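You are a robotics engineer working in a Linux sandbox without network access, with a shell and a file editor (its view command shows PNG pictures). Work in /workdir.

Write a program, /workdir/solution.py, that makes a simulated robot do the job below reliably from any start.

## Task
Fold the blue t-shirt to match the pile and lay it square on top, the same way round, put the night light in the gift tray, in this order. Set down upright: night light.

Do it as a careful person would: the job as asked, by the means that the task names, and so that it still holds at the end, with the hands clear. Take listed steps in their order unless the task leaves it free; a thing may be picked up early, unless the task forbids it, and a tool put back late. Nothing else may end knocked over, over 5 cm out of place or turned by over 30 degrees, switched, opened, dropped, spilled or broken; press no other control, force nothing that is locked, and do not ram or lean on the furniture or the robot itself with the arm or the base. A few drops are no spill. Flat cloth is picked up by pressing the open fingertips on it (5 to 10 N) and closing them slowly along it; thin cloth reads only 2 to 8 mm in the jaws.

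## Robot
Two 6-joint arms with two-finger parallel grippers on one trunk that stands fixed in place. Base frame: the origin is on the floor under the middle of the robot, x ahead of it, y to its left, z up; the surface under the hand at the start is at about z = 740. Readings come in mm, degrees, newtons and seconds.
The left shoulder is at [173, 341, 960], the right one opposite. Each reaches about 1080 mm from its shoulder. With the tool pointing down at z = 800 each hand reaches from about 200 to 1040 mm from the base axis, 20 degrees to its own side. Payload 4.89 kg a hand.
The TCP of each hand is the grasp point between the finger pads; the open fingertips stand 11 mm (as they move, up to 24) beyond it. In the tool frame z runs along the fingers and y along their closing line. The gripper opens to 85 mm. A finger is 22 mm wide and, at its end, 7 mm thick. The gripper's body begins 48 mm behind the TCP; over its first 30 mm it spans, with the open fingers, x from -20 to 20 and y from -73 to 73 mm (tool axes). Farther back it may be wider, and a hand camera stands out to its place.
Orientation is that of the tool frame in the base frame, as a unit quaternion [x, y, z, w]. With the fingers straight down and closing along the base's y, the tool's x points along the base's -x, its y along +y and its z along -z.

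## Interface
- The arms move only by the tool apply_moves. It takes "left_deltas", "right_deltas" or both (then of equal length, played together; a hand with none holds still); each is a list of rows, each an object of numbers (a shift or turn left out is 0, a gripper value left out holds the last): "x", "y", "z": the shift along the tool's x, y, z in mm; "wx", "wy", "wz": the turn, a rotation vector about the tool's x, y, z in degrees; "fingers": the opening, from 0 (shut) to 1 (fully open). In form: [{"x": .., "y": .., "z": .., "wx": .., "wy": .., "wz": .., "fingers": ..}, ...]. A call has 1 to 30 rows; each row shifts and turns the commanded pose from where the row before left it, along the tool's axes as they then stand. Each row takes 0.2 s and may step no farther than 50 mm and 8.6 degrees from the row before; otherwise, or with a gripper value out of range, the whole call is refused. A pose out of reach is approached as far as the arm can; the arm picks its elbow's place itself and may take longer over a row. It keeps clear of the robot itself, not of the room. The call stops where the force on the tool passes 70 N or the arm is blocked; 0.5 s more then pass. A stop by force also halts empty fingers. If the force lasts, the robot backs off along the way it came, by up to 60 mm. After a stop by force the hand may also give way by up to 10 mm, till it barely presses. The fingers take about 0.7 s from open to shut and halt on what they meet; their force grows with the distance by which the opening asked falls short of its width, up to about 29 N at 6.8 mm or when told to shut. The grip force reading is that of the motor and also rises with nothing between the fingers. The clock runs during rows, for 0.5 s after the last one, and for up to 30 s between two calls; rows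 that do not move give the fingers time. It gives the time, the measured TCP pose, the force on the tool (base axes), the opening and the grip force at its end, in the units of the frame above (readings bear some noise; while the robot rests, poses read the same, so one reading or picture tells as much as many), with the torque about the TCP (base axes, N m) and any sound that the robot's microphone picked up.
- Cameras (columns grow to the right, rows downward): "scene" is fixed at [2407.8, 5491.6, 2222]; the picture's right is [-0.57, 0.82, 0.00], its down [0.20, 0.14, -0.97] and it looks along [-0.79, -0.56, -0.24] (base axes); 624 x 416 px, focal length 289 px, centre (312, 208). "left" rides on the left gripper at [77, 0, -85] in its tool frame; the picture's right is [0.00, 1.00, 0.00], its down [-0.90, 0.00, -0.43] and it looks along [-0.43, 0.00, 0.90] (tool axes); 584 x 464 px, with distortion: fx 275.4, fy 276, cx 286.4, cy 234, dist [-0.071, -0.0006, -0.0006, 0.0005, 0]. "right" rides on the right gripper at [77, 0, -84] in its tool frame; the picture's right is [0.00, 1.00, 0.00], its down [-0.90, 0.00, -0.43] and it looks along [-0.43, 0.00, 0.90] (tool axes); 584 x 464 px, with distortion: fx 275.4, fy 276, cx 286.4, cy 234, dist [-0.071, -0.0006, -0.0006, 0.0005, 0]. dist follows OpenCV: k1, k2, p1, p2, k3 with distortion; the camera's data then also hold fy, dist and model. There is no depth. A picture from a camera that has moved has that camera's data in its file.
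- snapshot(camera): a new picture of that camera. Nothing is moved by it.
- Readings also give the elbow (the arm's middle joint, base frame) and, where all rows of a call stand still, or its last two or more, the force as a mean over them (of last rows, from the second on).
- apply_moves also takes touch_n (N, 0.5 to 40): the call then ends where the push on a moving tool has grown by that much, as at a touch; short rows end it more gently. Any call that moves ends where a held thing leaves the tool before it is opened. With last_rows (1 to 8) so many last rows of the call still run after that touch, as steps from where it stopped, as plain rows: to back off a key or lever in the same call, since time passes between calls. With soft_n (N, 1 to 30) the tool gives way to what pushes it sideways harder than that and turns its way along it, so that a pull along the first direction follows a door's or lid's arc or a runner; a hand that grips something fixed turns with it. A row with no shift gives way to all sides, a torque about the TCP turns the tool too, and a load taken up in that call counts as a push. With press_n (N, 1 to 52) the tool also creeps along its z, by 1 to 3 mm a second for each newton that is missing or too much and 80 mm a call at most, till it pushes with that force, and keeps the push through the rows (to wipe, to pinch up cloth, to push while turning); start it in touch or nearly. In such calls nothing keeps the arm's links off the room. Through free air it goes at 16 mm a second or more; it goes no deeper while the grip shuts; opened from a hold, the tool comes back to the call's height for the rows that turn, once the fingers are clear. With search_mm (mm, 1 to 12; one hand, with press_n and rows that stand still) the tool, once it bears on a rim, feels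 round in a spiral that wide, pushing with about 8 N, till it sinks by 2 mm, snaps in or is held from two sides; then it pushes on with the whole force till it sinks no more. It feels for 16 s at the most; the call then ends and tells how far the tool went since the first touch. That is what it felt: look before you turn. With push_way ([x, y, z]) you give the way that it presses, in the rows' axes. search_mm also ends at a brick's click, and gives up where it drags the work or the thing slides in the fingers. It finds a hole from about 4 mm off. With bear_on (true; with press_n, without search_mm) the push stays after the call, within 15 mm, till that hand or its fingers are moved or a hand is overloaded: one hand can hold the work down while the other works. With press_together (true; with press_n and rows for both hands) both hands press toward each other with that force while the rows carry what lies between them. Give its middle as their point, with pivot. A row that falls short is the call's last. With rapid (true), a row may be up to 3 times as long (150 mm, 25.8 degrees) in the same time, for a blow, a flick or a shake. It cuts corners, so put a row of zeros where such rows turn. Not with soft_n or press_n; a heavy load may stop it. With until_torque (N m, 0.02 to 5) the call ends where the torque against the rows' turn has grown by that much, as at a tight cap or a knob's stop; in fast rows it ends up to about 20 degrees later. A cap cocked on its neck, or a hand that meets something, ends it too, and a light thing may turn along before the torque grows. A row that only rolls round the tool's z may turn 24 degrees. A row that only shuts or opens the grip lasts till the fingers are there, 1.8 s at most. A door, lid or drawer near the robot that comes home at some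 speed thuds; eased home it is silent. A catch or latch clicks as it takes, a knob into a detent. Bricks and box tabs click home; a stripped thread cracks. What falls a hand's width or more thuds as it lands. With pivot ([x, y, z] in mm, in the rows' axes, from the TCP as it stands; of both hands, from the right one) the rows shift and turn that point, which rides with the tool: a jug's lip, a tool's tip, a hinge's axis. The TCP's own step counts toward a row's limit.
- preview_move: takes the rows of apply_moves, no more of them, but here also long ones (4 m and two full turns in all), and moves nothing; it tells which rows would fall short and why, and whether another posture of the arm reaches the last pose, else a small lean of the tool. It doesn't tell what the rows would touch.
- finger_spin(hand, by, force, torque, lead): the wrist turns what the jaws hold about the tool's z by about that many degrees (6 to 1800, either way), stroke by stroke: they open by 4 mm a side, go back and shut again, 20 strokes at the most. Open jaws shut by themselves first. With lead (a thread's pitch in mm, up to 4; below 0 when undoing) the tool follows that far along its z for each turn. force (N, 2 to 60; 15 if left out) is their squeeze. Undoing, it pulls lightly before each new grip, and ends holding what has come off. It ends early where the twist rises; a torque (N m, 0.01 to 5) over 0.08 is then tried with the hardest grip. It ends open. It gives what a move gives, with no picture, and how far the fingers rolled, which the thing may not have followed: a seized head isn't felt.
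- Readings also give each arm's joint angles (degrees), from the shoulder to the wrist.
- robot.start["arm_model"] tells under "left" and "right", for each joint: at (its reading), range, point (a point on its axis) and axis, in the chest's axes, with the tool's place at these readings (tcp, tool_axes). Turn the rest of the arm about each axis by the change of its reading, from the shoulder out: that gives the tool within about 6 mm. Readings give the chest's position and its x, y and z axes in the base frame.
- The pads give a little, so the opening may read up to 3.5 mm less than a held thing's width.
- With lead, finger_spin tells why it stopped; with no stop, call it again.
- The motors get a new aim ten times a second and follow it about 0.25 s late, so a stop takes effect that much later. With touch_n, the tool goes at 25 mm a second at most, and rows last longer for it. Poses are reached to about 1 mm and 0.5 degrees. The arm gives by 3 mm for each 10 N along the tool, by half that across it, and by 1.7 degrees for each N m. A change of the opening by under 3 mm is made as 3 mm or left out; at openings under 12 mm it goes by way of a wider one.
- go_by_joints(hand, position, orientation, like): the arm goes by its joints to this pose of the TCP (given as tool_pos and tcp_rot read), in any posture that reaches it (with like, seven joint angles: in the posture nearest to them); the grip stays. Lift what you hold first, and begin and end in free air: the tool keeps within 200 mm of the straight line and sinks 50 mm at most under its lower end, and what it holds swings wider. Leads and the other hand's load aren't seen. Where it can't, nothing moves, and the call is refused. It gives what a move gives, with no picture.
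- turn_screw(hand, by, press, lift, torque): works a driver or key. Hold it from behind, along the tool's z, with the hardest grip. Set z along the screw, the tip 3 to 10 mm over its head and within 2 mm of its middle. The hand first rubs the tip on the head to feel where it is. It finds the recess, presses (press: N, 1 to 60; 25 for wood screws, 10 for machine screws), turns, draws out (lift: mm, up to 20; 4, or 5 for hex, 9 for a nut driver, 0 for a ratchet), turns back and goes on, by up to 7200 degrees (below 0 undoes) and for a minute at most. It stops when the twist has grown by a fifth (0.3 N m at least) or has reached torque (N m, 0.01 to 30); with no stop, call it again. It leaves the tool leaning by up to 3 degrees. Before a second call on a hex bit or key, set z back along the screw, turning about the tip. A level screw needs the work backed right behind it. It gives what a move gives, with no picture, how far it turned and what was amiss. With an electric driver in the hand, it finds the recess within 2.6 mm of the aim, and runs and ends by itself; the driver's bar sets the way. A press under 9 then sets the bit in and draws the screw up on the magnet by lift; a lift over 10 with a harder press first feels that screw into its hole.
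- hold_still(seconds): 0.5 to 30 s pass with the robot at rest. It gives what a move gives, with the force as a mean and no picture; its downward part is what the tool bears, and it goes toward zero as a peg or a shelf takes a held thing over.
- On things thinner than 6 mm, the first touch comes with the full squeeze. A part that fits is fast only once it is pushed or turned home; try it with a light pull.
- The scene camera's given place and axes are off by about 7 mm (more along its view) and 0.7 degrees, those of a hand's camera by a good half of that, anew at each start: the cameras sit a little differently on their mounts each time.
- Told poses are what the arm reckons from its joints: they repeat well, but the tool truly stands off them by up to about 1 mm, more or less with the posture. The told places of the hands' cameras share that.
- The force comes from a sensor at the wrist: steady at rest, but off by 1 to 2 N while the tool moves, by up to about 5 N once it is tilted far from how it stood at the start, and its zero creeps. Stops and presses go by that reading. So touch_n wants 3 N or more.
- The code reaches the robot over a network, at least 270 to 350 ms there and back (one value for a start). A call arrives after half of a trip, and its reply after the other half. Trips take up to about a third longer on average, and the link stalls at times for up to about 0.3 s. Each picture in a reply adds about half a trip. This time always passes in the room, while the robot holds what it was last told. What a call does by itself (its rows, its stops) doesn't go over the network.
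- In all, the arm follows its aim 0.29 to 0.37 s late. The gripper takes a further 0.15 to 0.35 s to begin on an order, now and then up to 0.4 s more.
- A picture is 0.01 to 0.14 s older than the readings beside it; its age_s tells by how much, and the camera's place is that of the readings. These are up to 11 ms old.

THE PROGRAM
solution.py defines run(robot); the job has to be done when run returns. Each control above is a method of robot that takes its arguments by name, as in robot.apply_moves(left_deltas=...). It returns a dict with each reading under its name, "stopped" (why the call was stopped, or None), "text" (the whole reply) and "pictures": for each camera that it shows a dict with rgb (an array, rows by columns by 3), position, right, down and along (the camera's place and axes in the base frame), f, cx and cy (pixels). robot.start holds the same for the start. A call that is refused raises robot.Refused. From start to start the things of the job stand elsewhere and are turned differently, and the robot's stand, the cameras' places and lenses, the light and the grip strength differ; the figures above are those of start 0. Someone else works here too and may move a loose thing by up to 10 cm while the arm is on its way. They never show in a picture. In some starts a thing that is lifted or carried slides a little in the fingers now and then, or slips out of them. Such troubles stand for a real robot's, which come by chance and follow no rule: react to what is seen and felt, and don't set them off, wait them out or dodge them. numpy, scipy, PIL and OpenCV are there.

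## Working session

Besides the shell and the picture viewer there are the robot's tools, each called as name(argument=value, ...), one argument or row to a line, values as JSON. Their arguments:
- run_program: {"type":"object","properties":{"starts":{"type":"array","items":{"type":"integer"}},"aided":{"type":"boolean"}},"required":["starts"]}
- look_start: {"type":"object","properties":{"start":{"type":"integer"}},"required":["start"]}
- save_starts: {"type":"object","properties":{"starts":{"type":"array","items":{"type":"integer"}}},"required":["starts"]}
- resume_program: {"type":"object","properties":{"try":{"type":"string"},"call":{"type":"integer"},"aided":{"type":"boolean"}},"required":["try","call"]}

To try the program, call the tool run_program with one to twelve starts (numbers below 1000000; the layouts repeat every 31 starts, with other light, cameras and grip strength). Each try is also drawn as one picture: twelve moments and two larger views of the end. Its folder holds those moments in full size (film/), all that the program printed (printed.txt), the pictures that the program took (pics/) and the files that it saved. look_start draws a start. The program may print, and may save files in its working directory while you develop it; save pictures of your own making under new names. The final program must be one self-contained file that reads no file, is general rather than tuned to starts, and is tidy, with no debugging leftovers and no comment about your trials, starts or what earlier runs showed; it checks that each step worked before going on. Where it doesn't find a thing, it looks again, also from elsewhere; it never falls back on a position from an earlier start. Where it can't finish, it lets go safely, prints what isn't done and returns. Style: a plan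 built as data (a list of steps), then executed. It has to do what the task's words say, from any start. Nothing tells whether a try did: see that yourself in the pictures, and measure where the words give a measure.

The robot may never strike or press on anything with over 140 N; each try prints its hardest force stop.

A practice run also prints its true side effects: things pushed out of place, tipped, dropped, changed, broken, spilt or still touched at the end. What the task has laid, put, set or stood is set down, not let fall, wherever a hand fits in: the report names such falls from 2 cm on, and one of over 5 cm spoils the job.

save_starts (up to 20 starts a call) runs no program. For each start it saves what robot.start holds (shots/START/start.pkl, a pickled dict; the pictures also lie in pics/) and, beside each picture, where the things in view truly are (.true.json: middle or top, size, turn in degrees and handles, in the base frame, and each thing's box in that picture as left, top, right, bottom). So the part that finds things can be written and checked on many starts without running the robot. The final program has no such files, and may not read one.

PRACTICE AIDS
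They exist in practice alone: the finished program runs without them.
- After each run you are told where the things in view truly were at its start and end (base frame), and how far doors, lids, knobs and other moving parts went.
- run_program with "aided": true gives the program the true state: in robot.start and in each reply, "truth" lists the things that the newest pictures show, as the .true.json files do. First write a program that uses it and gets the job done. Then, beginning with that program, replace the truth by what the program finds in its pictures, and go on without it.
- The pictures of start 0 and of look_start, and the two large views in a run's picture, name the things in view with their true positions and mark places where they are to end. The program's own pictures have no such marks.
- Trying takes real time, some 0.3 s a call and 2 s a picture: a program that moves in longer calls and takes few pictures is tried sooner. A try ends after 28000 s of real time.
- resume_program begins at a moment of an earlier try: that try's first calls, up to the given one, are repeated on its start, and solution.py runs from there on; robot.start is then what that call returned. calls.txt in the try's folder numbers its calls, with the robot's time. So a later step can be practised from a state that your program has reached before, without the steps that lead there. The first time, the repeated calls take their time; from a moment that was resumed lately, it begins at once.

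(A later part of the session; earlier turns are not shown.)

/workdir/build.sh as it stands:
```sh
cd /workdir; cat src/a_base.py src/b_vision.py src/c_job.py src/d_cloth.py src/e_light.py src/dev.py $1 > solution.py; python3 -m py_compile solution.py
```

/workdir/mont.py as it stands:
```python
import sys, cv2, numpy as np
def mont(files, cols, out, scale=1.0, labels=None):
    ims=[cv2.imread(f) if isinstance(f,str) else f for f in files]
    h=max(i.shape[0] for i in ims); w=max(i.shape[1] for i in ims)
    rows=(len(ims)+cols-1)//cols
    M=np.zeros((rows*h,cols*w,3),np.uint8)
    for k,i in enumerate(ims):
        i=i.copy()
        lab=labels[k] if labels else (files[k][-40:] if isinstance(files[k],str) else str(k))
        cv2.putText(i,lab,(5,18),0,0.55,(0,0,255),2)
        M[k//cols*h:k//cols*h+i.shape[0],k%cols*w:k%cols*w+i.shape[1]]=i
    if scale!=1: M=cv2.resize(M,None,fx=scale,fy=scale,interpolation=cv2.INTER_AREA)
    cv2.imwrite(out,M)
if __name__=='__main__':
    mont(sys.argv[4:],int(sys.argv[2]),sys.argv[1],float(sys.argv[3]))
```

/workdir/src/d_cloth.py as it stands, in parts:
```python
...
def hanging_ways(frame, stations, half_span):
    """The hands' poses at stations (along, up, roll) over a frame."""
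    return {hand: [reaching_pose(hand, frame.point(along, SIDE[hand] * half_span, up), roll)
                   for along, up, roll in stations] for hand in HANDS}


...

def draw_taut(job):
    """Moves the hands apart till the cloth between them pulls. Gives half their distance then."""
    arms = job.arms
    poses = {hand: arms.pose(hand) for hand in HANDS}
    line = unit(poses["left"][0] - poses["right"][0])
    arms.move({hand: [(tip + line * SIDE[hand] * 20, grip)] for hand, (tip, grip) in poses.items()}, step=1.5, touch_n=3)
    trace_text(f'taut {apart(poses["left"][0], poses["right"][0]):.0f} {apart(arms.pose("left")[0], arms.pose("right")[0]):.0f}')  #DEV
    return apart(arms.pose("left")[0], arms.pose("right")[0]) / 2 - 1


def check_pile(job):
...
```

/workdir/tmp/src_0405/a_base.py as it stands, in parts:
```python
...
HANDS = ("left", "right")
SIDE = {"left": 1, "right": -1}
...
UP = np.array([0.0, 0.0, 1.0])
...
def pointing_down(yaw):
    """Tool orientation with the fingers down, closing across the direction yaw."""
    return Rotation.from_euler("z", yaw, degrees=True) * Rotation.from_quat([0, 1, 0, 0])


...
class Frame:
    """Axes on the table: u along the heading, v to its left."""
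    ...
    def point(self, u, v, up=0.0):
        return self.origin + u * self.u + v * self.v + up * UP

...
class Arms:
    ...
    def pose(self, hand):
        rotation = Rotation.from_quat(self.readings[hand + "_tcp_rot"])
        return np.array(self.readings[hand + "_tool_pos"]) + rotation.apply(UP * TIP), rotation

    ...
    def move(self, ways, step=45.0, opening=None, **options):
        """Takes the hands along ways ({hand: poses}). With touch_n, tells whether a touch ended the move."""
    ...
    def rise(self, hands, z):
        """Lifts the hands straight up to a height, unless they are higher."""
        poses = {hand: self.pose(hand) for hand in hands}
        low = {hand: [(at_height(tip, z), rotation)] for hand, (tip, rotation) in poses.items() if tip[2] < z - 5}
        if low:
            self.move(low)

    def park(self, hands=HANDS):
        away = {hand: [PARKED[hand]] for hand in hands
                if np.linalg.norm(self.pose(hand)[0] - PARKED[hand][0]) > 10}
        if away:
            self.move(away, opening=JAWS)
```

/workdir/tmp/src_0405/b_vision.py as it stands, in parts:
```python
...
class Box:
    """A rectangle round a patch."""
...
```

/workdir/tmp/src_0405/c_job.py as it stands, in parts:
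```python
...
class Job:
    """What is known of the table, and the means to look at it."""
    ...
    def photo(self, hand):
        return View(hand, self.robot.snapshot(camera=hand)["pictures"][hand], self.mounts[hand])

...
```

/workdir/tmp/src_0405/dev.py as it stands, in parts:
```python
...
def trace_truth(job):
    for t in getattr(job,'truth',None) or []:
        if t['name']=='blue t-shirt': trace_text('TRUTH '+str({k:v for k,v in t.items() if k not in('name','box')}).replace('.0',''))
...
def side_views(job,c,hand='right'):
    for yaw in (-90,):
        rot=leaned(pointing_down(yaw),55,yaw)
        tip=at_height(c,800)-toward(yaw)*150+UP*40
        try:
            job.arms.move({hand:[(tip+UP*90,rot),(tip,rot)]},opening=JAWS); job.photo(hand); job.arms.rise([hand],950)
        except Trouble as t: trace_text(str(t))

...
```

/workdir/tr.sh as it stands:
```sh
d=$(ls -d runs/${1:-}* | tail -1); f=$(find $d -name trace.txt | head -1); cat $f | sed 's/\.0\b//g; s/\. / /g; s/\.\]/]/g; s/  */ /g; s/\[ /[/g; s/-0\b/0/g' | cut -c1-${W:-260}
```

View /workdir/tmp/m1.png

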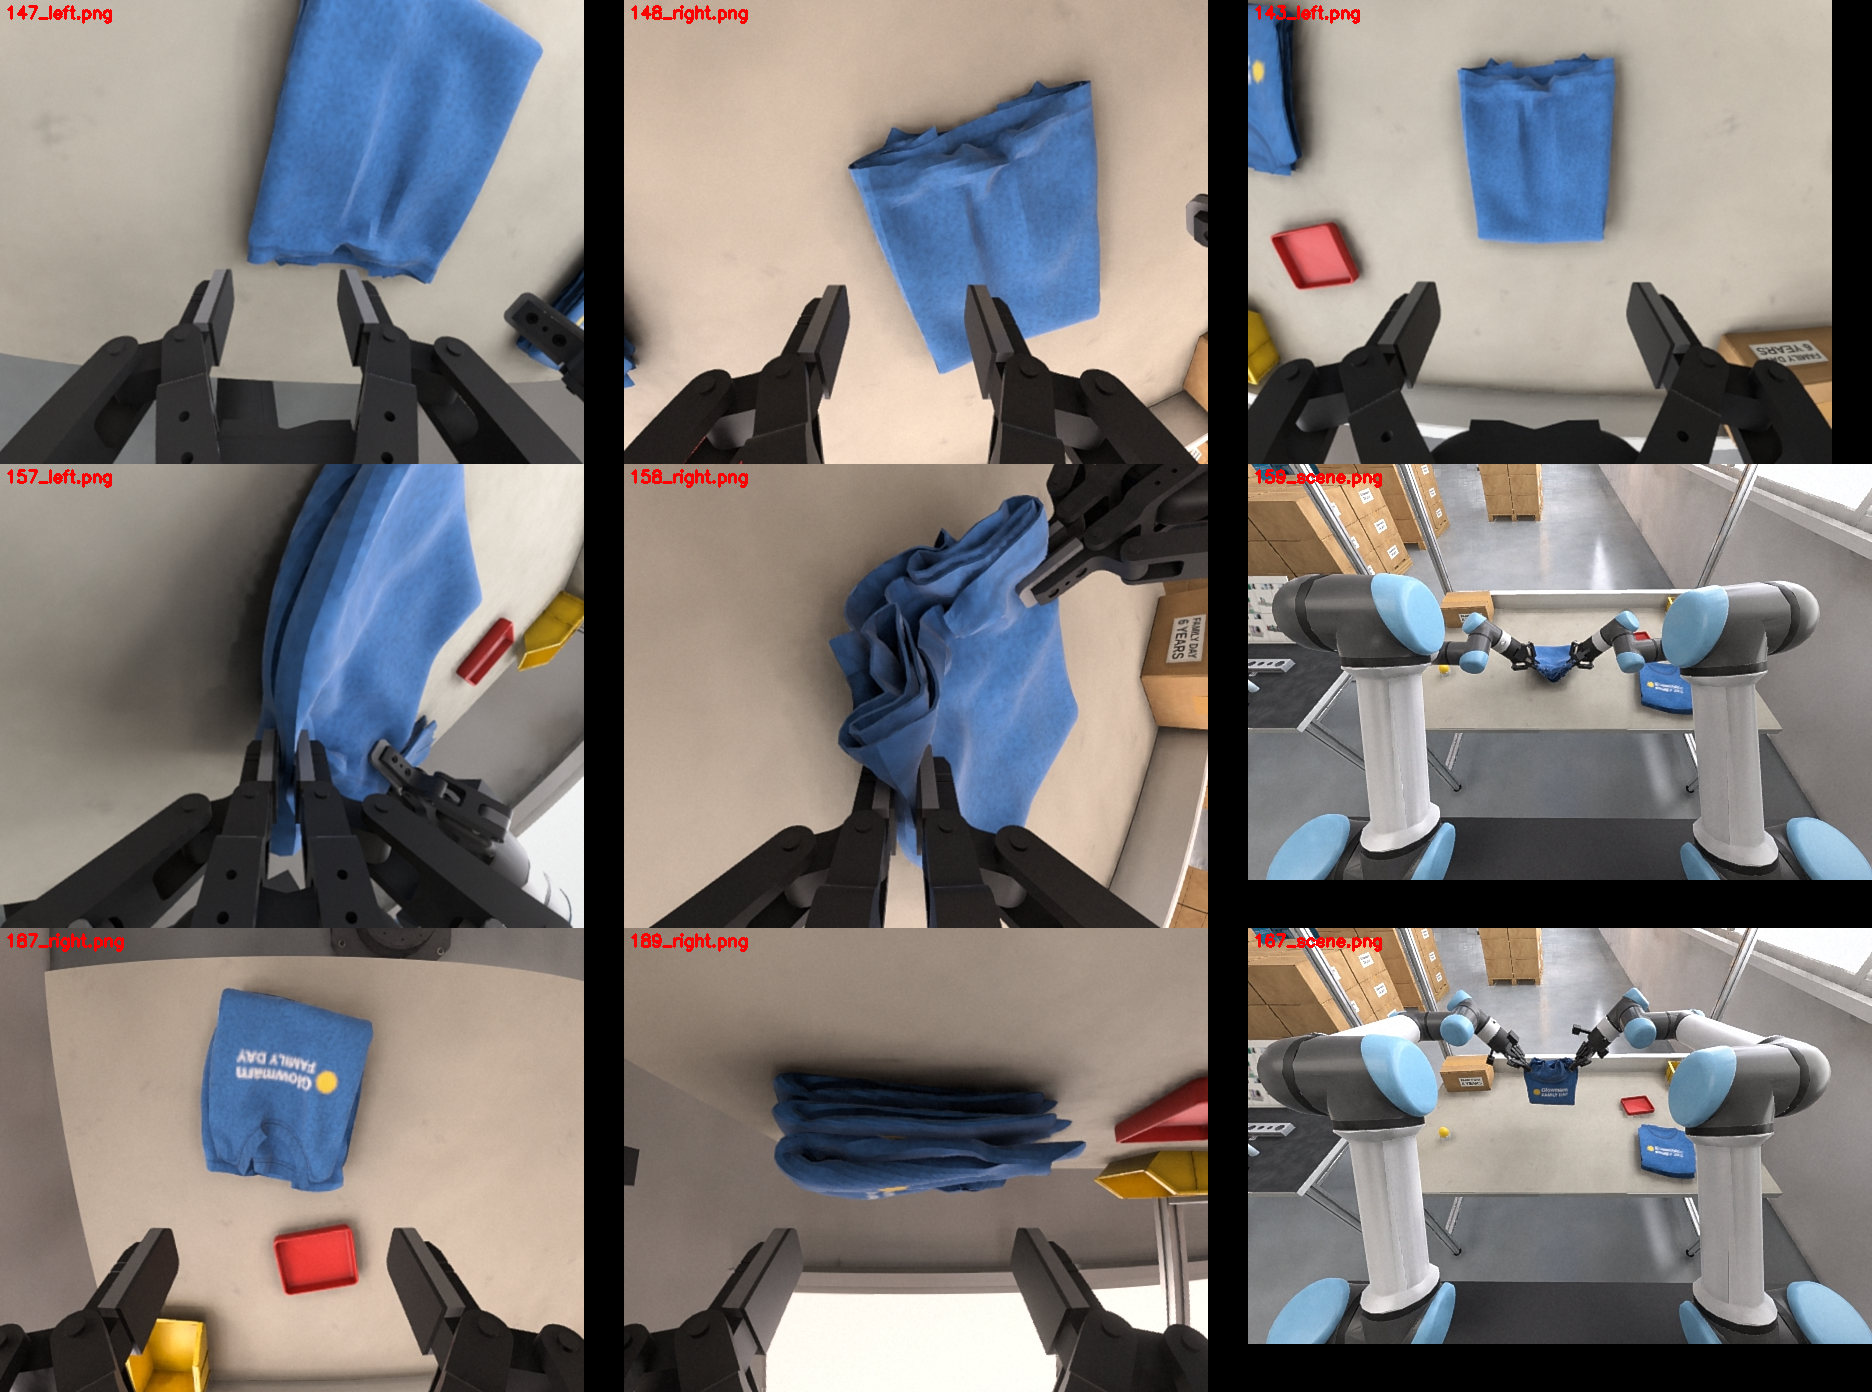

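```bash
cd /workdir; python3 - <<'E'
import cv2
from mont import mont
d='runs/022_start3/pics/'
a=cv2.resize(cv2.imread(d+'187_right.png')[40:290,170:420],(750,750),interpolation=cv2.INTER_CUBIC)
b=cv2.resize(cv2.rotate(cv2.imread(d+'189_right.png')[100:320,120:500],cv2.ROTATE_180),None,fx=2.5,fy=2.5,interpolation=cv2.INTER_CUBIC)
mont([a,b],2,'tmp/m1.png',labels=['',''])
E
```

```text
(no output)
```

View /workdir/tmp/m1.png

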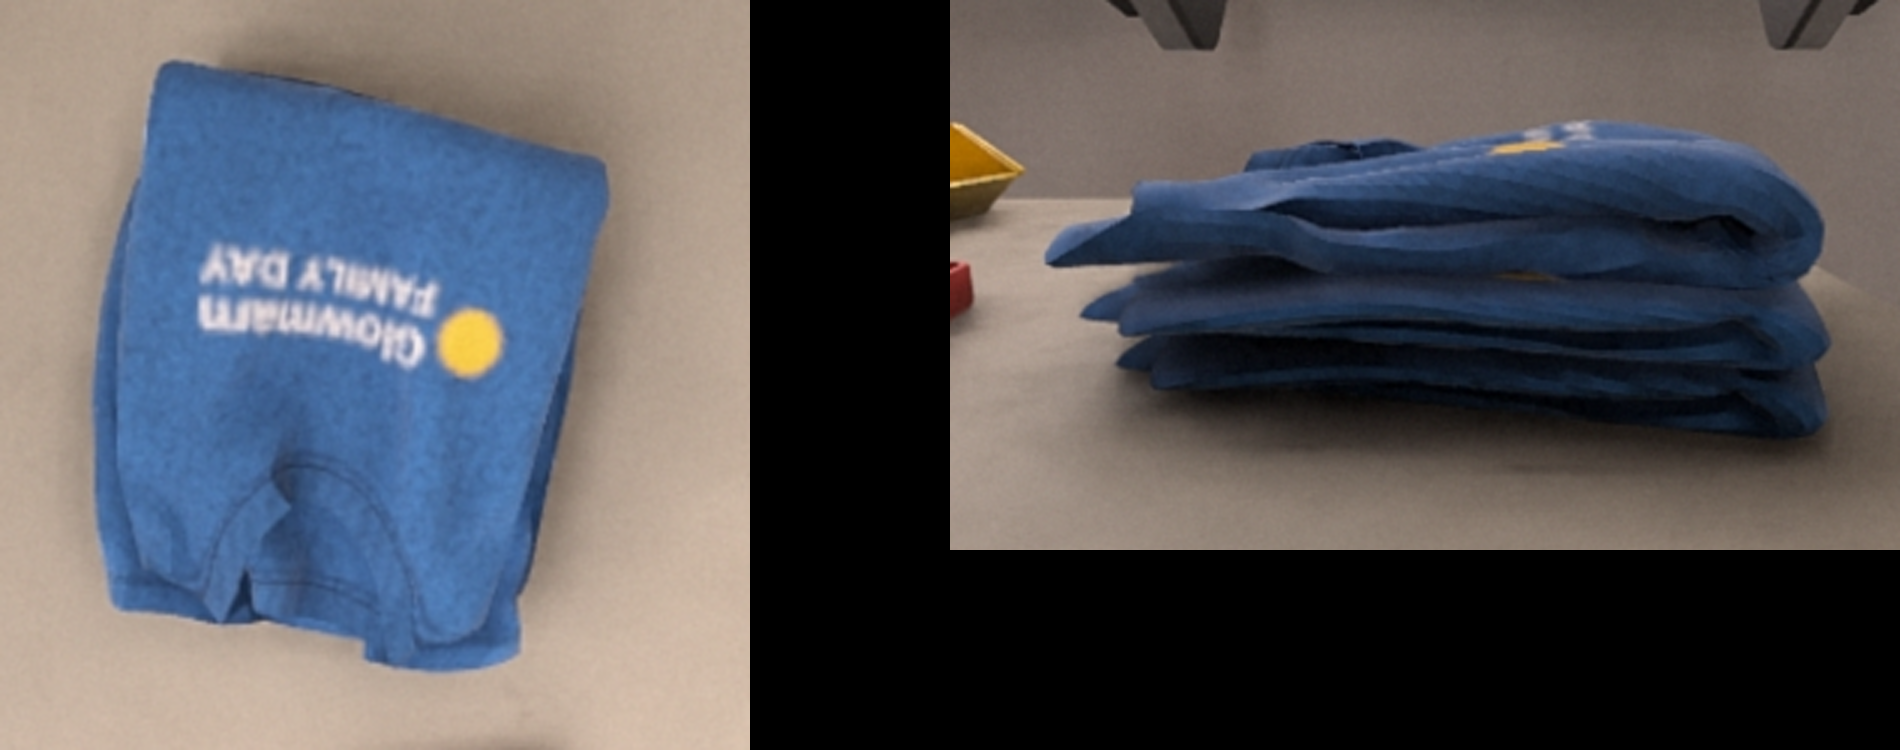

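```bash
cd /workdir; python3 - <<'E'
p='src/d_cloth.py'; s=open(p).read()
s=s.replace('''def draw_taut(job):''','''def smooth(job, along):
    """Strokes the top of the laid shirt out to both sides."""
    arms, frame = job.arms, job.pile.frame
    stroke = [(SM_FROM, 55), (SM_FROM, SM_UP), (SM_TO, SM_UP), (SM_TO, 55)]
    for across, up in stroke:
        arms.move(hanging_ways(frame, [(along, up, 180)], across), step=8 if up < 20 else 45, opening=0)
SM_FROM, SM_TO, SM_UP = 58, 90, 7


def draw_taut(job):''')
open(p,'w').write(s)
E
cat > x7.py <<'E'
def run(robot):
    job=Job(robot)
    job.mounts={k:np.array(v) for k,v in zip(HANDS,MOUNTS)}
    job.pile=Box(Frame(np.array(PILE+[775.]),-10.4),239,216)
    job.arms.park()
    for u in (80,30):
        job.arms.move(hanging_ways(job.pile.frame,[(u,120,180)],80),opening=0)
        smooth(job,u); job.arms.rise(HANDS,900)
        check_pile(job); side_views(job,job.pile.frame.origin); job.arms.park()
    print(job.flaws)
MOUNTS=[[0.2,0.5,0.5,0.3,0.1,-1.1],[0.6,0.1,0,2.5,-4.1,11.7]]; PILE=[635.5,-394.5]
E
bash build.sh x7.py; tail -8 runs/022_start3/calls.txt
```

```text
152 274.2 s snapshot
153 274.7 s snapshot
154 280.5 s apply_moves
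155 283.5 s apply_moves
156 283.9 s snapshot
157 289.7 s apply_moves
158 290.1 s snapshot
159 292.0 s apply_moves
```

resume_program(
  try="022_start3",
  call=159,
  aided=true,
)

```text
start 3: the program crashed; ended at 346 s after 19 calls; force stops 0; side effects: none; picture: runs/023_start3/film.png
truly, at the start (base frame, mm): blue t-shirt middle [750.0, 48.0, 742.0], its own corners (two of the hem, then the upper outer ends) [[482.0, -121.0, 742.0], [500.0, 243.0, 742.0], [890.0, 316.0, 743.0], [863.0, -232.0, 743.0]], the middle of its top edge [974.0, 37.0, 742.0], 100% lying open; night light middle [707.0, 368.0, 768.0], turned 87.0 degrees; works tray top [910.0, -342.0, 744.0], turned -80.0 degrees; folded blue t-shirt middle [637.0, -393.0, 771.0], turned -101.0 degrees; folded blue t-shirt middle [633.0, -406.0, 750.0], turned -104.0 degrees
truly, at the end (base frame, mm): blue t-shirt middle [650.0, -363.0, 781.0], its own corners (two of the hem, then the upper outer ends) [[771.0, -346.0, 745.0], [749.0, -411.0, 748.0], [651.0, -304.0, 791.0], [657.0, -419.0, 788.0]], the middle of its top edge [753.0, -368.0, 746.0], 24% lying open; night light middle [714.0, 499.0, 768.0], turned 87.0 degrees; works tray top [910.0, -342.0, 744.0], turned -80.0 degrees; folded blue t-shirt middle [541.0, -361.0, 771.0], turned -106.0 degrees; folded blue t-shirt middle [550.0, -372.0, 750.0], turned -109.0 degrees; gift tray middle [910.0, -342.0, 751.0], turned -80.0 degrees
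Traceback (most recent call last):
  File "solution.py", line 1236, in run
    smooth(job,u); job.arms.rise(HANDS,900)
    ~~~~~~^^^^^^^
  File "solution.py", line 929, in smooth
    arms.move(hanging_ways(frame, [(along, up, 180)], across), step=8 if up < 20 else 45, opening=0)
    ~~~~~~~~~^^^^^^^^^^^^^^^^^^^^^^^^^^^^^^^^^^^^^^^^^^^^^^^^^^^^^^^^^^^^^^^^^^^^^^^^^^^^^^^^^^^^^^^
  File "solution.py", line 235, in move
    raise Trouble("a hand fell short of its aim")
<run_path>.Trouble: a hand fell short of its aim
```

```bash
cd /workdir; W=230 bash tr.sh 023 | grep -v joints | tail -42; ls runs/023_start3/pics/*.png
cat > zoom.py <<'E'
"""python3 zoom.py RUN -k ... : (top view, side view) pairs; k counts hand pictures from the end"""
import sys,glob,cv2
from mont import mont
ims=[];lab=[]
for d in sorted(glob.glob('runs/%s*'%sys.argv[1])):
    fs=[f for f in sorted(glob.glob(d+'/pics/*.png')) if 'scene' not in f]
    for b in [int(a) for a in sys.argv[2:]] or [-2]:
        ims.append(cv2.resize(cv2.imread(fs[b])[40:290,170:420],(470,470),interpolation=cv2.INTER_CUBIC)); lab.append(d.split('_')[-1]+' '+fs[b].split('/')[-1])
        ims.append(cv2.resize(cv2.rotate(cv2.imread(fs[b+1])[40:420,115:495],cv2.ROTATE_180),(470,470),interpolation=cv2.INTER_CUBIC)); lab.append('')
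mont(ims,4,'tmp/m1.png',1,labels=lab)
E
python3 zoom.py 023 -4 -2
```

```text
 295.9 r 240 park<<module> | R [481 -431 1020] F[0 1 0] w85.1 g0 
 left short 0 inward -98 lean 49
 301.8 r 244 <module><_run_code | L [728 -330 894] F[1 2 2] w0 g30 | R [698 -488 894] F[-1 0 -1] w0 g30 
 left short 0 inward -91 lean 45
 303.3 r 245 smooth<<module> | L [725 -352 830] F[0 2 2] w0 g31 | R [704 -466 829] F[0 0 -1] w0 g31 
 left short 0 inward -91 lean 45
 305.8 r 256 smooth<<module> | L [725 -352 792] F[1 1 17] w0 g30 | R [704 -466 791] F[-2 2 20] w0 g30 
 left short 0 inward -98 lean 43
 307.8 r 341 smooth<<module> | L [733 -318 782] F[6 5 18] w0 g31 | R [697 -498 773] F[-1 1 0] w0 g30 
 left short 0 inward -98 lean 43
 309.2 r 354 smooth<<module> | L [727 -323 819] F[1 1 2] w0 g30 | R [698 -498 830] F[0 0 -1] w0 g30 
 310.7 r 358 rise<<module> | L [727 -323 901] F[1 2 2] w0 g30 | R [698 -498 900] F[-1 0 -1] w0 g30 
 315.3 r 362 park<look | L [483 431 1020] F[0 0 1] w85.1 g0 
 320.8 r 366 look<find | R [693 -395 1051] F[1 0 0] w84.8 g0 
 on pile [-162.8 -99.8] [109.4 115.7] of 120 108
 TRUTH {'centre': [642, -382, 789], 'corners': [[772, -310, 749], [562, -272, 800], [524, -450, 793], [721, -493, 748]], 'top_z': 817, 'own_corners': [[760, -364, 745], [729, -429, 741], [647, -325, 790], [640, -437, 794]], 'lies_
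 ring 0 0
 326.1 r 372 side_views<<module> | R [635 -244 841] F[2 1 2] w84.8 g0 
 328.2 r 374 rise<side_views | R [634 -244 949] F[2 0 3] w84.8 g0 
 332.1 r 378 park<<module> | R [480 -430 1020] F[0 1 0] w84.8 g0 
 338 r 384 <module><_run_code | L [681 -320 893] F[1 2 2] w0 g30 | R [650 -478 895] F[-1 0 -1] w0 g26 
 339.6 r 386 smooth<<module> | L [676 -343 831] F[1 2 3] w0 g30 | R [655 -457 829] F[0 0 0] w0 g26 
 342.1 r 419 smooth<<module> | L [677 -343 791] F[3 0 14] w0 g31 | R [657 -458 790] F[4 0 16] w0 g25 
 344.3 r 466 smooth<<module> | L [682 -311 785] F[4 1 22] w0 g30 | R [647 -487 776] F[0 0 -1] w0 g25 
 345.7 r 474 smooth<<module> | L [679 -312 818] F[1 2 2] w0 g30 | R [649 -489 829] F[0 0 -1] w0 g26 
runs/023_start3/pics/205_right.png
runs/023_start3/pics/208_right.pngTraceback (most recent call last):
  File "/workdir/zoom.py", line 8, in <module>
    ims.append(cv2.resize(cv2.imread(fs[b])[40:290,170:420],(470,470),interpolation=cv2.INTER_CUBIC)); lab.append(d.split('_')[-1]+' '+fs[b].split('/')[-1])
                                     ~~^^^
IndexError: list index out of range
```

View /workdir/tmp/m1.png

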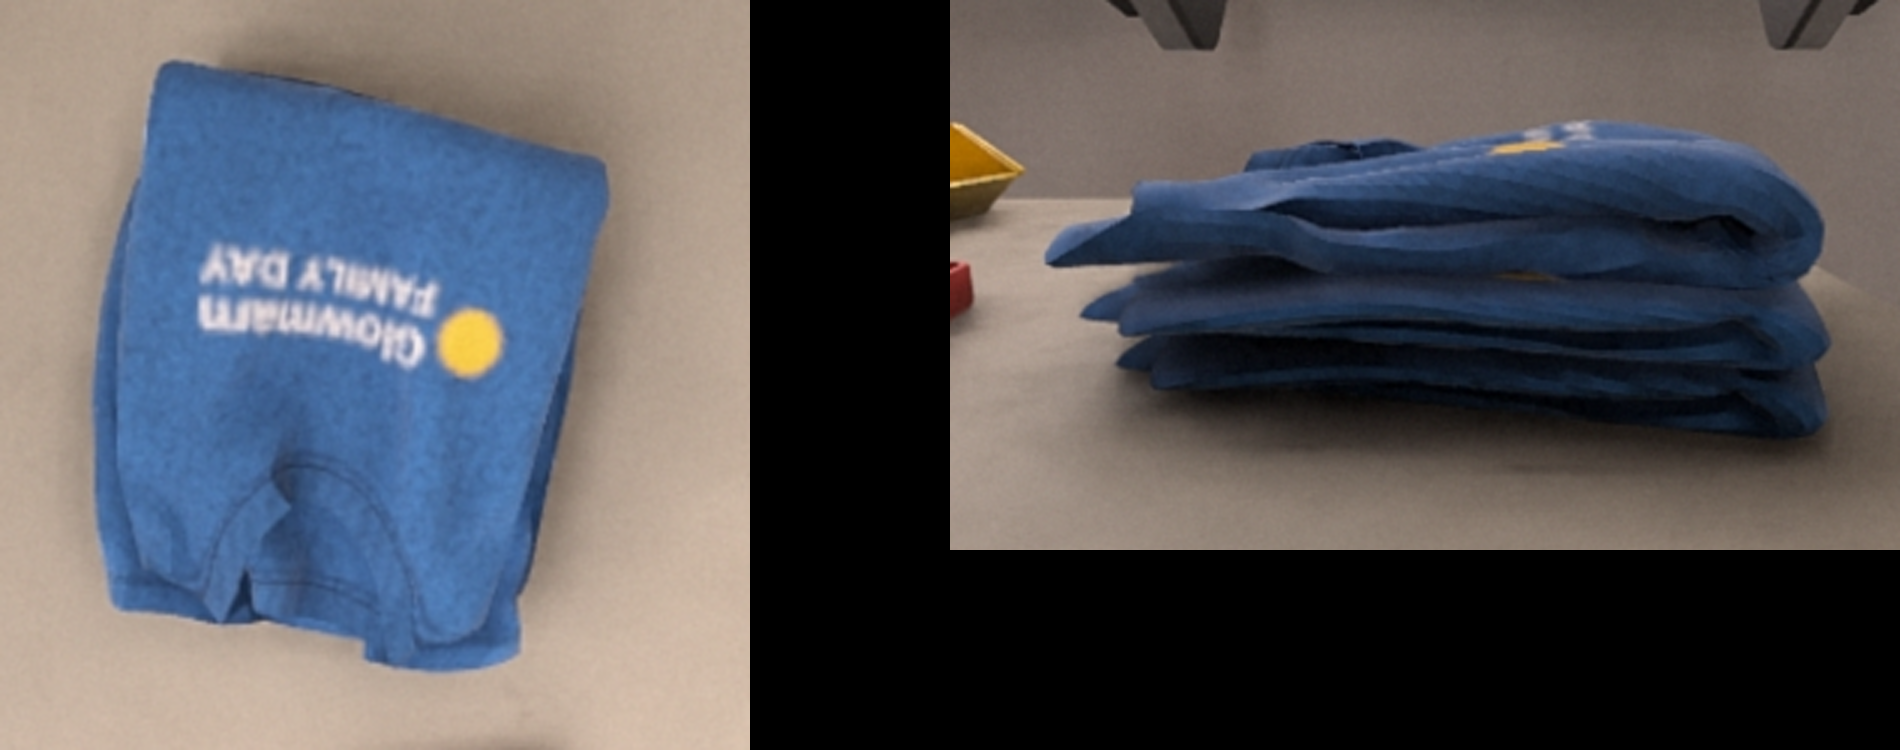

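```bash
cd /workdir; python3 - <<'E'
p='src/d_cloth.py'; s=open(p).read()
old=s[s.index('def smooth('):s.index('def draw_taut(')]
s=s.replace(old,'''def smooth(job, along):
    """Strokes the top of the laid shirt out to both sides."""
    arms, frame = job.arms, job.pile.frame
    arms.move(hanging_ways(frame, [(along, 60, 180), (along, 32, 180)], SM_FROM), opening=0)
    for hand, way in hanging_ways(frame, [(along, 16, 180)], SM_FROM).items():
        arms.move({hand: way}, step=1.5, touch_n=3)
    poses = {hand: arms.pose(hand) for hand in HANDS}
    arms.move({hand: [(tip + frame.v * SIDE[hand] * SM_BY - UP * SM_DOWN, grip)] for hand, (tip, grip) in poses.items()}, step=5)
    arms.rise(HANDS, frame.origin[2] + 60)
SM_FROM, SM_BY, SM_DOWN = 52, 20, 1.5


''')
open(p,'w').write(s)
E
sed -i 's/for u in (80,30)/for u in (65,65)/' x7.py; bash build.sh x7.py
```

```text
(no output)
```

resume_program(
  try="022_start3",
  call=159,
  aided=true,
)

```text
start 3: the program ran to its end; ended at 377 s after 29 calls; force stops 0; side effects: none; picture: runs/024_start3/film.png
truly, at the start (base frame, mm): blue t-shirt middle [750.0, 48.0, 742.0], its own corners (two of the hem, then the upper outer ends) [[482.0, -121.0, 742.0], [500.0, 243.0, 742.0], [890.0, 316.0, 743.0], [863.0, -232.0, 743.0]], the middle of its top edge [974.0, 37.0, 742.0], 100% lying open; night light middle [707.0, 368.0, 768.0], turned 87.0 degrees; works tray top [910.0, -342.0, 744.0], turned -80.0 degrees; folded blue t-shirt middle [637.0, -393.0, 771.0], turned -101.0 degrees; folded blue t-shirt middle [633.0, -406.0, 750.0], turned -104.0 degrees
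truly, at the end (base frame, mm): blue t-shirt middle [633.0, -397.0, 794.0], its own corners (two of the hem, then the upper outer ends) [[769.0, -375.0, 790.0], [745.0, -437.0, 796.0], [634.0, -338.0, 791.0], [624.0, -448.0, 794.0]], the middle of its top edge [746.0, -413.0, 791.0], 26% lying open; night light middle [714.0, 499.0, 768.0], turned 87.0 degrees; works tray top [910.0, -342.0, 744.0], turned -80.0 degrees; folded blue t-shirt middle [637.0, -393.0, 771.0], turned -101.0 degrees; folded blue t-shirt middle [633.0, -406.0, 750.0], turned -104.0 degrees
[]
```

```bash
cd /workdir; W=230 bash tr.sh 024 | grep -v -E "joints|short" | tail -42; python3 zoom.py 024 -4 -2
```

```text
 295.9 r 4 park<<module> | R [481 -431 1020] F[0 1 0] w85.1 g0 
 301.8 r 11 <module><_run_code | L [713 -327 894] F[1 2 2] w0 g30 | R [684 -486 894] F[-1 1 -1] w0 g30 
 303.4 r 15 smooth<<module> | L [709 -355 807] F[1 2 3] w0 g31 | R [690 -458 807] F[0 0 -1] w0 g31 
 306.6 r 30 smooth<<module> | L [709 -355 795] F[1 2 5] w0 g30 {'touch_n': 3} stopped in row 11 (left hand): the force on the tool changed by as much as was asked; the commanded pose now lies on the row's line, as far along as the
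 310 r 47 smooth<<module> | R [689 -457 794] F[0 1 2] w0 g31 {'touch_n': 3} stopped in row 11 (right hand): the force on the tool changed by as much as was asked; the commanded pose now lies on the row's line, as far along as the 
 312.1 r 63 smooth<<module> | L [713 -336 794] F[0 0 6] w0 g31 | R [687 -476 793] F[0 4 3] w0 g31 
 313.3 r 73 rise<smooth | L [713 -335 833] F[0 2 3] w0 g31 | R [686 -477 833] F[0 0 -1] w0 g31 
 314.7 r 75 rise<<module> | L [713 -334 900] F[0 2 3] w0 g31 | R [686 -477 900] F[-1 0 -1] w0 g31 
 319.4 r 80 park<look | L [481 429 1019] F[0 -1 1] w85.1 g0 
 324.9 r 84 look<find | R [692 -395 1051] F[0 0 0] w84.8 g0 
 on pile [-110.5 -106.5] [127.6 103.5] of 120 108
 TRUTH {'centre': [632, -397, 795], 'corners': [[765, -313, 781], [551, -289, 800], [517, -468, 796], [738, -510, 785]], 'top_z': 820, 'own_corners': [[769, -376, 791], [746, -438, 796], [634, -338, 791], [624, -448, 794]], 'lies_
 ring 0 0
 330.2 r 89 side_views<<module> | R [637 -244 841] F[3 1 3] w84.8 g0 
 332.4 r 91 rise<side_views | R [636 -243 950] F[2 0 2] w84.8 g0 
 336.2 r 93 park<<module> | R [481 -430 1020] F[0 0 0] w84.8 g0 
 342 r 96 <module><_run_code | L [717 -327 895] F[1 2 3] w0 g29 | R [684 -486 894] F[0 0 -1] w0 g25 
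 343.6 r 99 smooth<<module> | L [709 -355 807] F[1 2 3] w0 g29 | R [691 -458 807] F[0 0 0] w0 g25 
 347 r 111 smooth<<module> | L [709 -355 794] F[0 2 5] w0 g29 {'touch_n': 3} stopped in row 11 (left hand): the force on the tool changed by as much as was asked; the commanded pose now lies on the row's line, as far along as the 
 350.3 r 125 smooth<<module> | R [690 -457 794] F[0 0 2] w0 g25 {'touch_n': 3} stopped in row 11 (right hand): the force on the tool changed by as much as was asked; the commanded pose now lies on the row's line, as far along as t
 352.3 r 137 smooth<<module> | L [713 -337 794] F[0 -3 6] w0 g29 | R [687 -476 794] F[1 4 3] w0 g25 
 353.5 r 144 rise<smooth | L [713 -336 833] F[0 2 2] w0 g29 | R [687 -477 833] F[0 0 -1] w0 g25 
 355 r 146 rise<<module> | L [713 -336 900] F[1 3 3] w0 g29 | R [687 -476 900] F[-1 0 -1] w0 g25 
 359.7 r 148 park<look | L [480 430 1020] F[0 0 0] w84.8 g0 
 365.2 r 151 look<find | R [692 -395 1051] F[-1 1 0] w85.1 g0 
 on pile [-110.5 -106.5] [127.4 103.5] of 120 108
 TRUTH {'centre': [633, -397, 794], 'corners': [[766, -313, 779], [551, -289, 800], [518, -467, 799], [739, -510, 784]], 'top_z': 820, 'own_corners': [[769, -375, 790], [745, -437, 796], [634, -338, 791], [624, -448, 794]], 'lies_
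 ring 0 0
 370.6 r 157 side_views<<module> | R [636 -244 840] F[2 0 3] w85.1 g0 
 372.8 r 159 rise<side_views | R [635 -244 950] F[3 0 2] w85.1 g0 
 376.6 r 161 park<<module> | R [480 -430 1020] F[0 1 0] w85.1 g0 
```

View /workdir/tmp/m1.png

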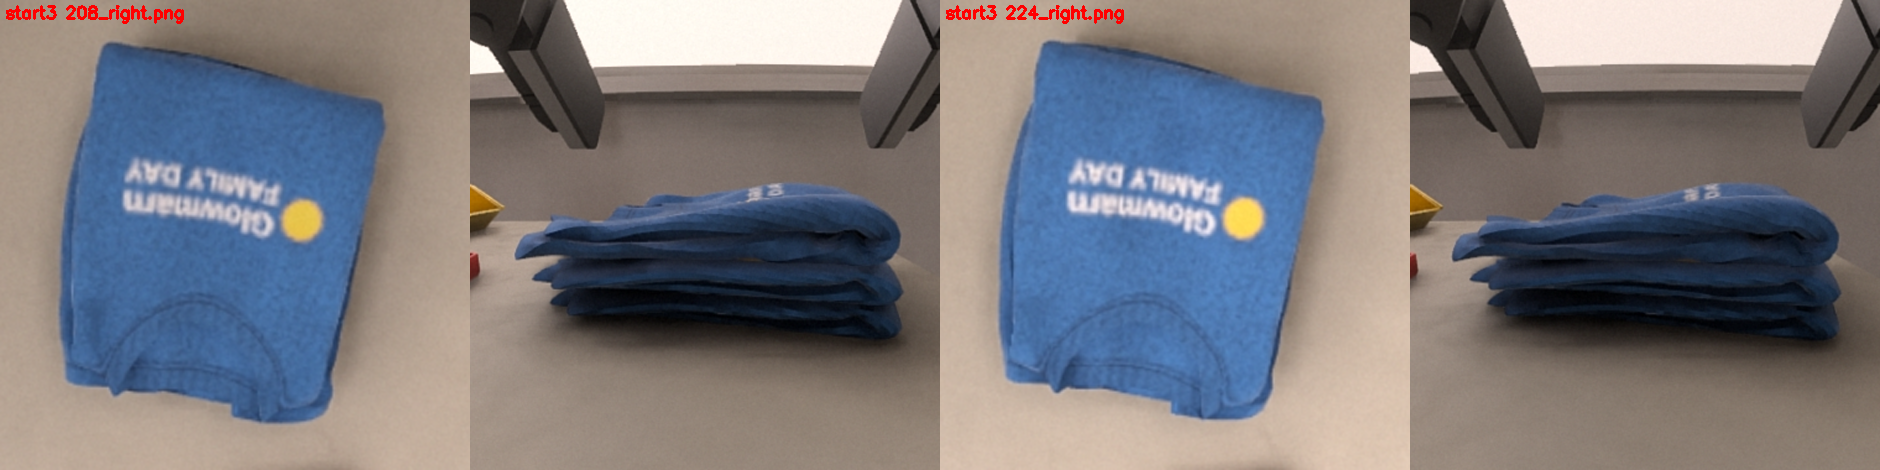

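```bash
cd /workdir; python3 - <<'E'
import cv2
from mont import mont
a=cv2.resize(cv2.imread('runs/022_start3/pics/140_right.png')[40:290,170:420],(750,750),interpolation=cv2.INTER_CUBIC)
b=cv2.resize(cv2.imread('runs/024_start3/pics/224_right.png')[40:290,170:420],(750,750),interpolation=cv2.INTER_CUBIC)
mont([a,b],2,'tmp/m1.png',labels=['',''])
E
grep -h -o "top_z': [0-9]*" runs/021_start7/trace.txt runs/021_start8/trace.txt runs/019_start5/trace.txt | tr '\n' ' '
```

```text
top_z': 764 top_z': 763 top_z': 772 top_z': 772 top_z': 772 top_z': 772 top_z': 825 top_z': 762 top_z': 765 top_z': 778 top_z': 778 top_z': 779 top_z': 779 top_z': 819 top_z': 760 top_z': 764 top_z': 786 top_z': 786 top_z': 783 top_z': 783 top_z': 824 
```

View /workdir/tmp/m1.png

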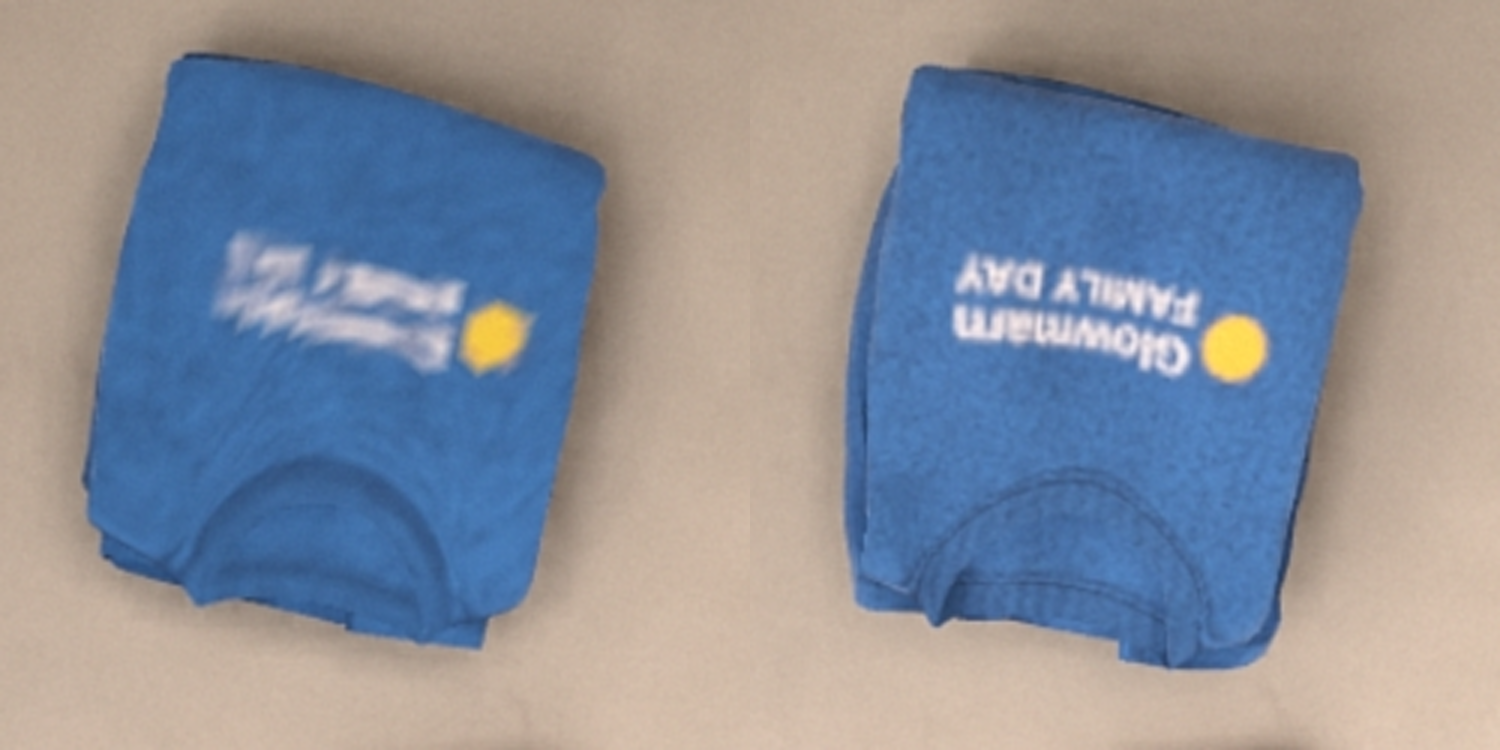

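```bash
cd /workdir; cat > x7.py <<'E'
def run(robot):
    job=Job(robot); arms=job.arms
    job.mounts={k:np.array(v) for k,v in zip(HANDS,MOUNTS)}
    job.pile=Box(Frame(np.array(PILE+[775.]),-10.4),239,216); F=job.pile.frame
    job.arms.park(['left'])
    def truth(): job.photo('right'); trace_truth(job)
    g=pointing_down(F.heading)
    for u in (-55,-80):
        for v in (-38,38):
            arms.move({'right':[(F.point(u,v,up),g) for up in (80,25)]},opening=70)
            arms.move({'right':[(F.point(u,v,0),g)]},step=2,touch_n=5)
            arms.rise(['right'],850)
        arms.rise(['right'],950); truth()
    check_pile(job); side_views(job,job.pile.frame.origin)
MOUNTS=[[0.2,0.5,0.5,0.3,0.1,-1.1],[0.6,0.1,0,2.5,-4.1,11.7]]; PILE=[635.5,-394.5]
E
bash build.sh x7.py
```

```text
(no output)
```

resume_program(
  try="022_start3",
  call=159,
  aided=true,
)

```text
start 3: the program ran to its end; ended at 334 s after 21 calls; force stops 0; side effects: none; picture: runs/025_start3/film.png
truly, at the start (base frame, mm): blue t-shirt middle [750.0, 48.0, 742.0], its own corners (two of the hem, then the upper outer ends) [[482.0, -121.0, 742.0], [500.0, 243.0, 742.0], [890.0, 316.0, 743.0], [863.0, -232.0, 743.0]], the middle of its top edge [974.0, 37.0, 742.0], 100% lying open; night light middle [707.0, 368.0, 768.0], turned 87.0 degrees; works tray top [910.0, -342.0, 744.0], turned -80.0 degrees; folded blue t-shirt middle [637.0, -393.0, 771.0], turned -101.0 degrees; folded blue t-shirt middle [633.0, -406.0, 750.0], turned -104.0 degrees
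truly, at the end (base frame, mm): blue t-shirt middle [631.0, -397.0, 793.0], its own corners (two of the hem, then the upper outer ends) [[769.0, -376.0, 790.0], [746.0, -437.0, 796.0], [634.0, -339.0, 791.0], [624.0, -448.0, 794.0]], the middle of its top edge [742.0, -414.0, 796.0], 26% lying open; night light middle [714.0, 499.0, 768.0], turned 87.0 degrees; works tray top [910.0, -342.0, 744.0], turned -80.0 degrees; folded blue t-shirt middle [637.0, -393.0, 771.0], turned -101.0 degrees; folded blue t-shirt middle [633.0, -406.0, 750.0], turned -104.0 degrees; gift tray middle [910.0, -342.0, 751.0], turned -80.0 degrees
```

```bash
cd /workdir; W=200 bash tr.sh 025 | grep -v -E "joints|short" | tail -42; python3 zoom.py 025 -2
```

```text
 296.1 r 6 <module><_run_code | R [575 -422 800] F[0 0 1] w70.4 g0 
 299.3 r 26 <module><_run_code | R [575 -422 785] F[0 1 4] w70.4 g1 {'touch_n': 5} stopped in row 12 (right hand): the force on the tool changed by as much as was asked; the commanded pose now lies on
 300.7 r 37 rise<<module> | R [574 -422 849] F[0 1 0] w70.4 g0 
 302.5 r 41 <module><_run_code | R [588 -347 800] F[0 0 0] w70.4 g0 
 305.7 r 65 <module><_run_code | R [589 -347 784] F[0 0 4] w70.4 g1 {'touch_n': 5} stopped in row 12 (right hand): the force on the tool changed by as much as was asked; the commanded pose now lies on
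 307.1 r 74 rise<<module> | R [588 -347 849] F[0 1 1] w70.4 g0 
 308.8 r 75 rise<<module> | R [588 -347 950] F[0 0 0] w70.4 g0 
 TRUTH {'centre': [631, -397, 793], 'corners': [[765, -312, 785], [549, -289, 798], [516, -468, 791], [738, -504, 786]], 'top_z': 814, 'own_corners': [[769, -376, 789], [746, -437, 796], [634, -339, 7
 311.4 r 81 <module><_run_code | R [550 -418 800] F[0 0 1] w70.4 g0 
 314.6 r 102 <module><_run_code | R [551 -418 785] F[-1 1 4] w70.4 g1 {'touch_n': 5} stopped in row 12 (right hand): the force on the tool changed by as much as was asked; the commanded pose now lies 
 316.1 r 110 rise<<module> | R [551 -418 849] F[0 0 1] w70.4 g0 
 317.9 r 113 <module><_run_code | R [564 -342 801] F[1 0 2] w70.4 g0 
 321.1 r 128 <module><_run_code | R [563 -343 785] F[1 -1 3] w70.4 g1 {'touch_n': 5} stopped in row 11 (right hand): the force on the tool changed by as much as was asked; the commanded pose now lies 
 322.5 r 135 rise<<module> | R [563 -343 849] F[0 0 0] w70.4 g0 
 324.1 r 136 rise<<module> | R [564 -342 950] F[0 0 1] w70.4 g0 
 TRUTH {'centre': [631, -397, 793], 'corners': [[765, -312, 784], [547, -289, 797], [514, -467, 786], [738, -505, 786]], 'top_z': 814, 'own_corners': [[769, -376, 790], [746, -437, 796], [634, -339, 7
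 326.5 r 138 look<find | R [692 -395 1050] F[0 1 1] w85.1 g0 
 on pile [-111.9 -106.5] [127.1 102.4] of 120 108
 TRUTH {'centre': [631, -397, 793], 'corners': [[765, -312, 784], [547, -289, 797], [514, -467, 786], [738, -505, 786]], 'top_z': 814, 'own_corners': [[769, -376, 790], [746, -437, 796], [634, -339, 7
 ring 0.1 0
 331.8 r 142 side_views<<module> | R [635 -245 841] F[3 1 3] w85.1 g0 
 333.9 r 144 rise<side_views | R [635 -244 949] F[2 0 2] w85.1 g0 
```

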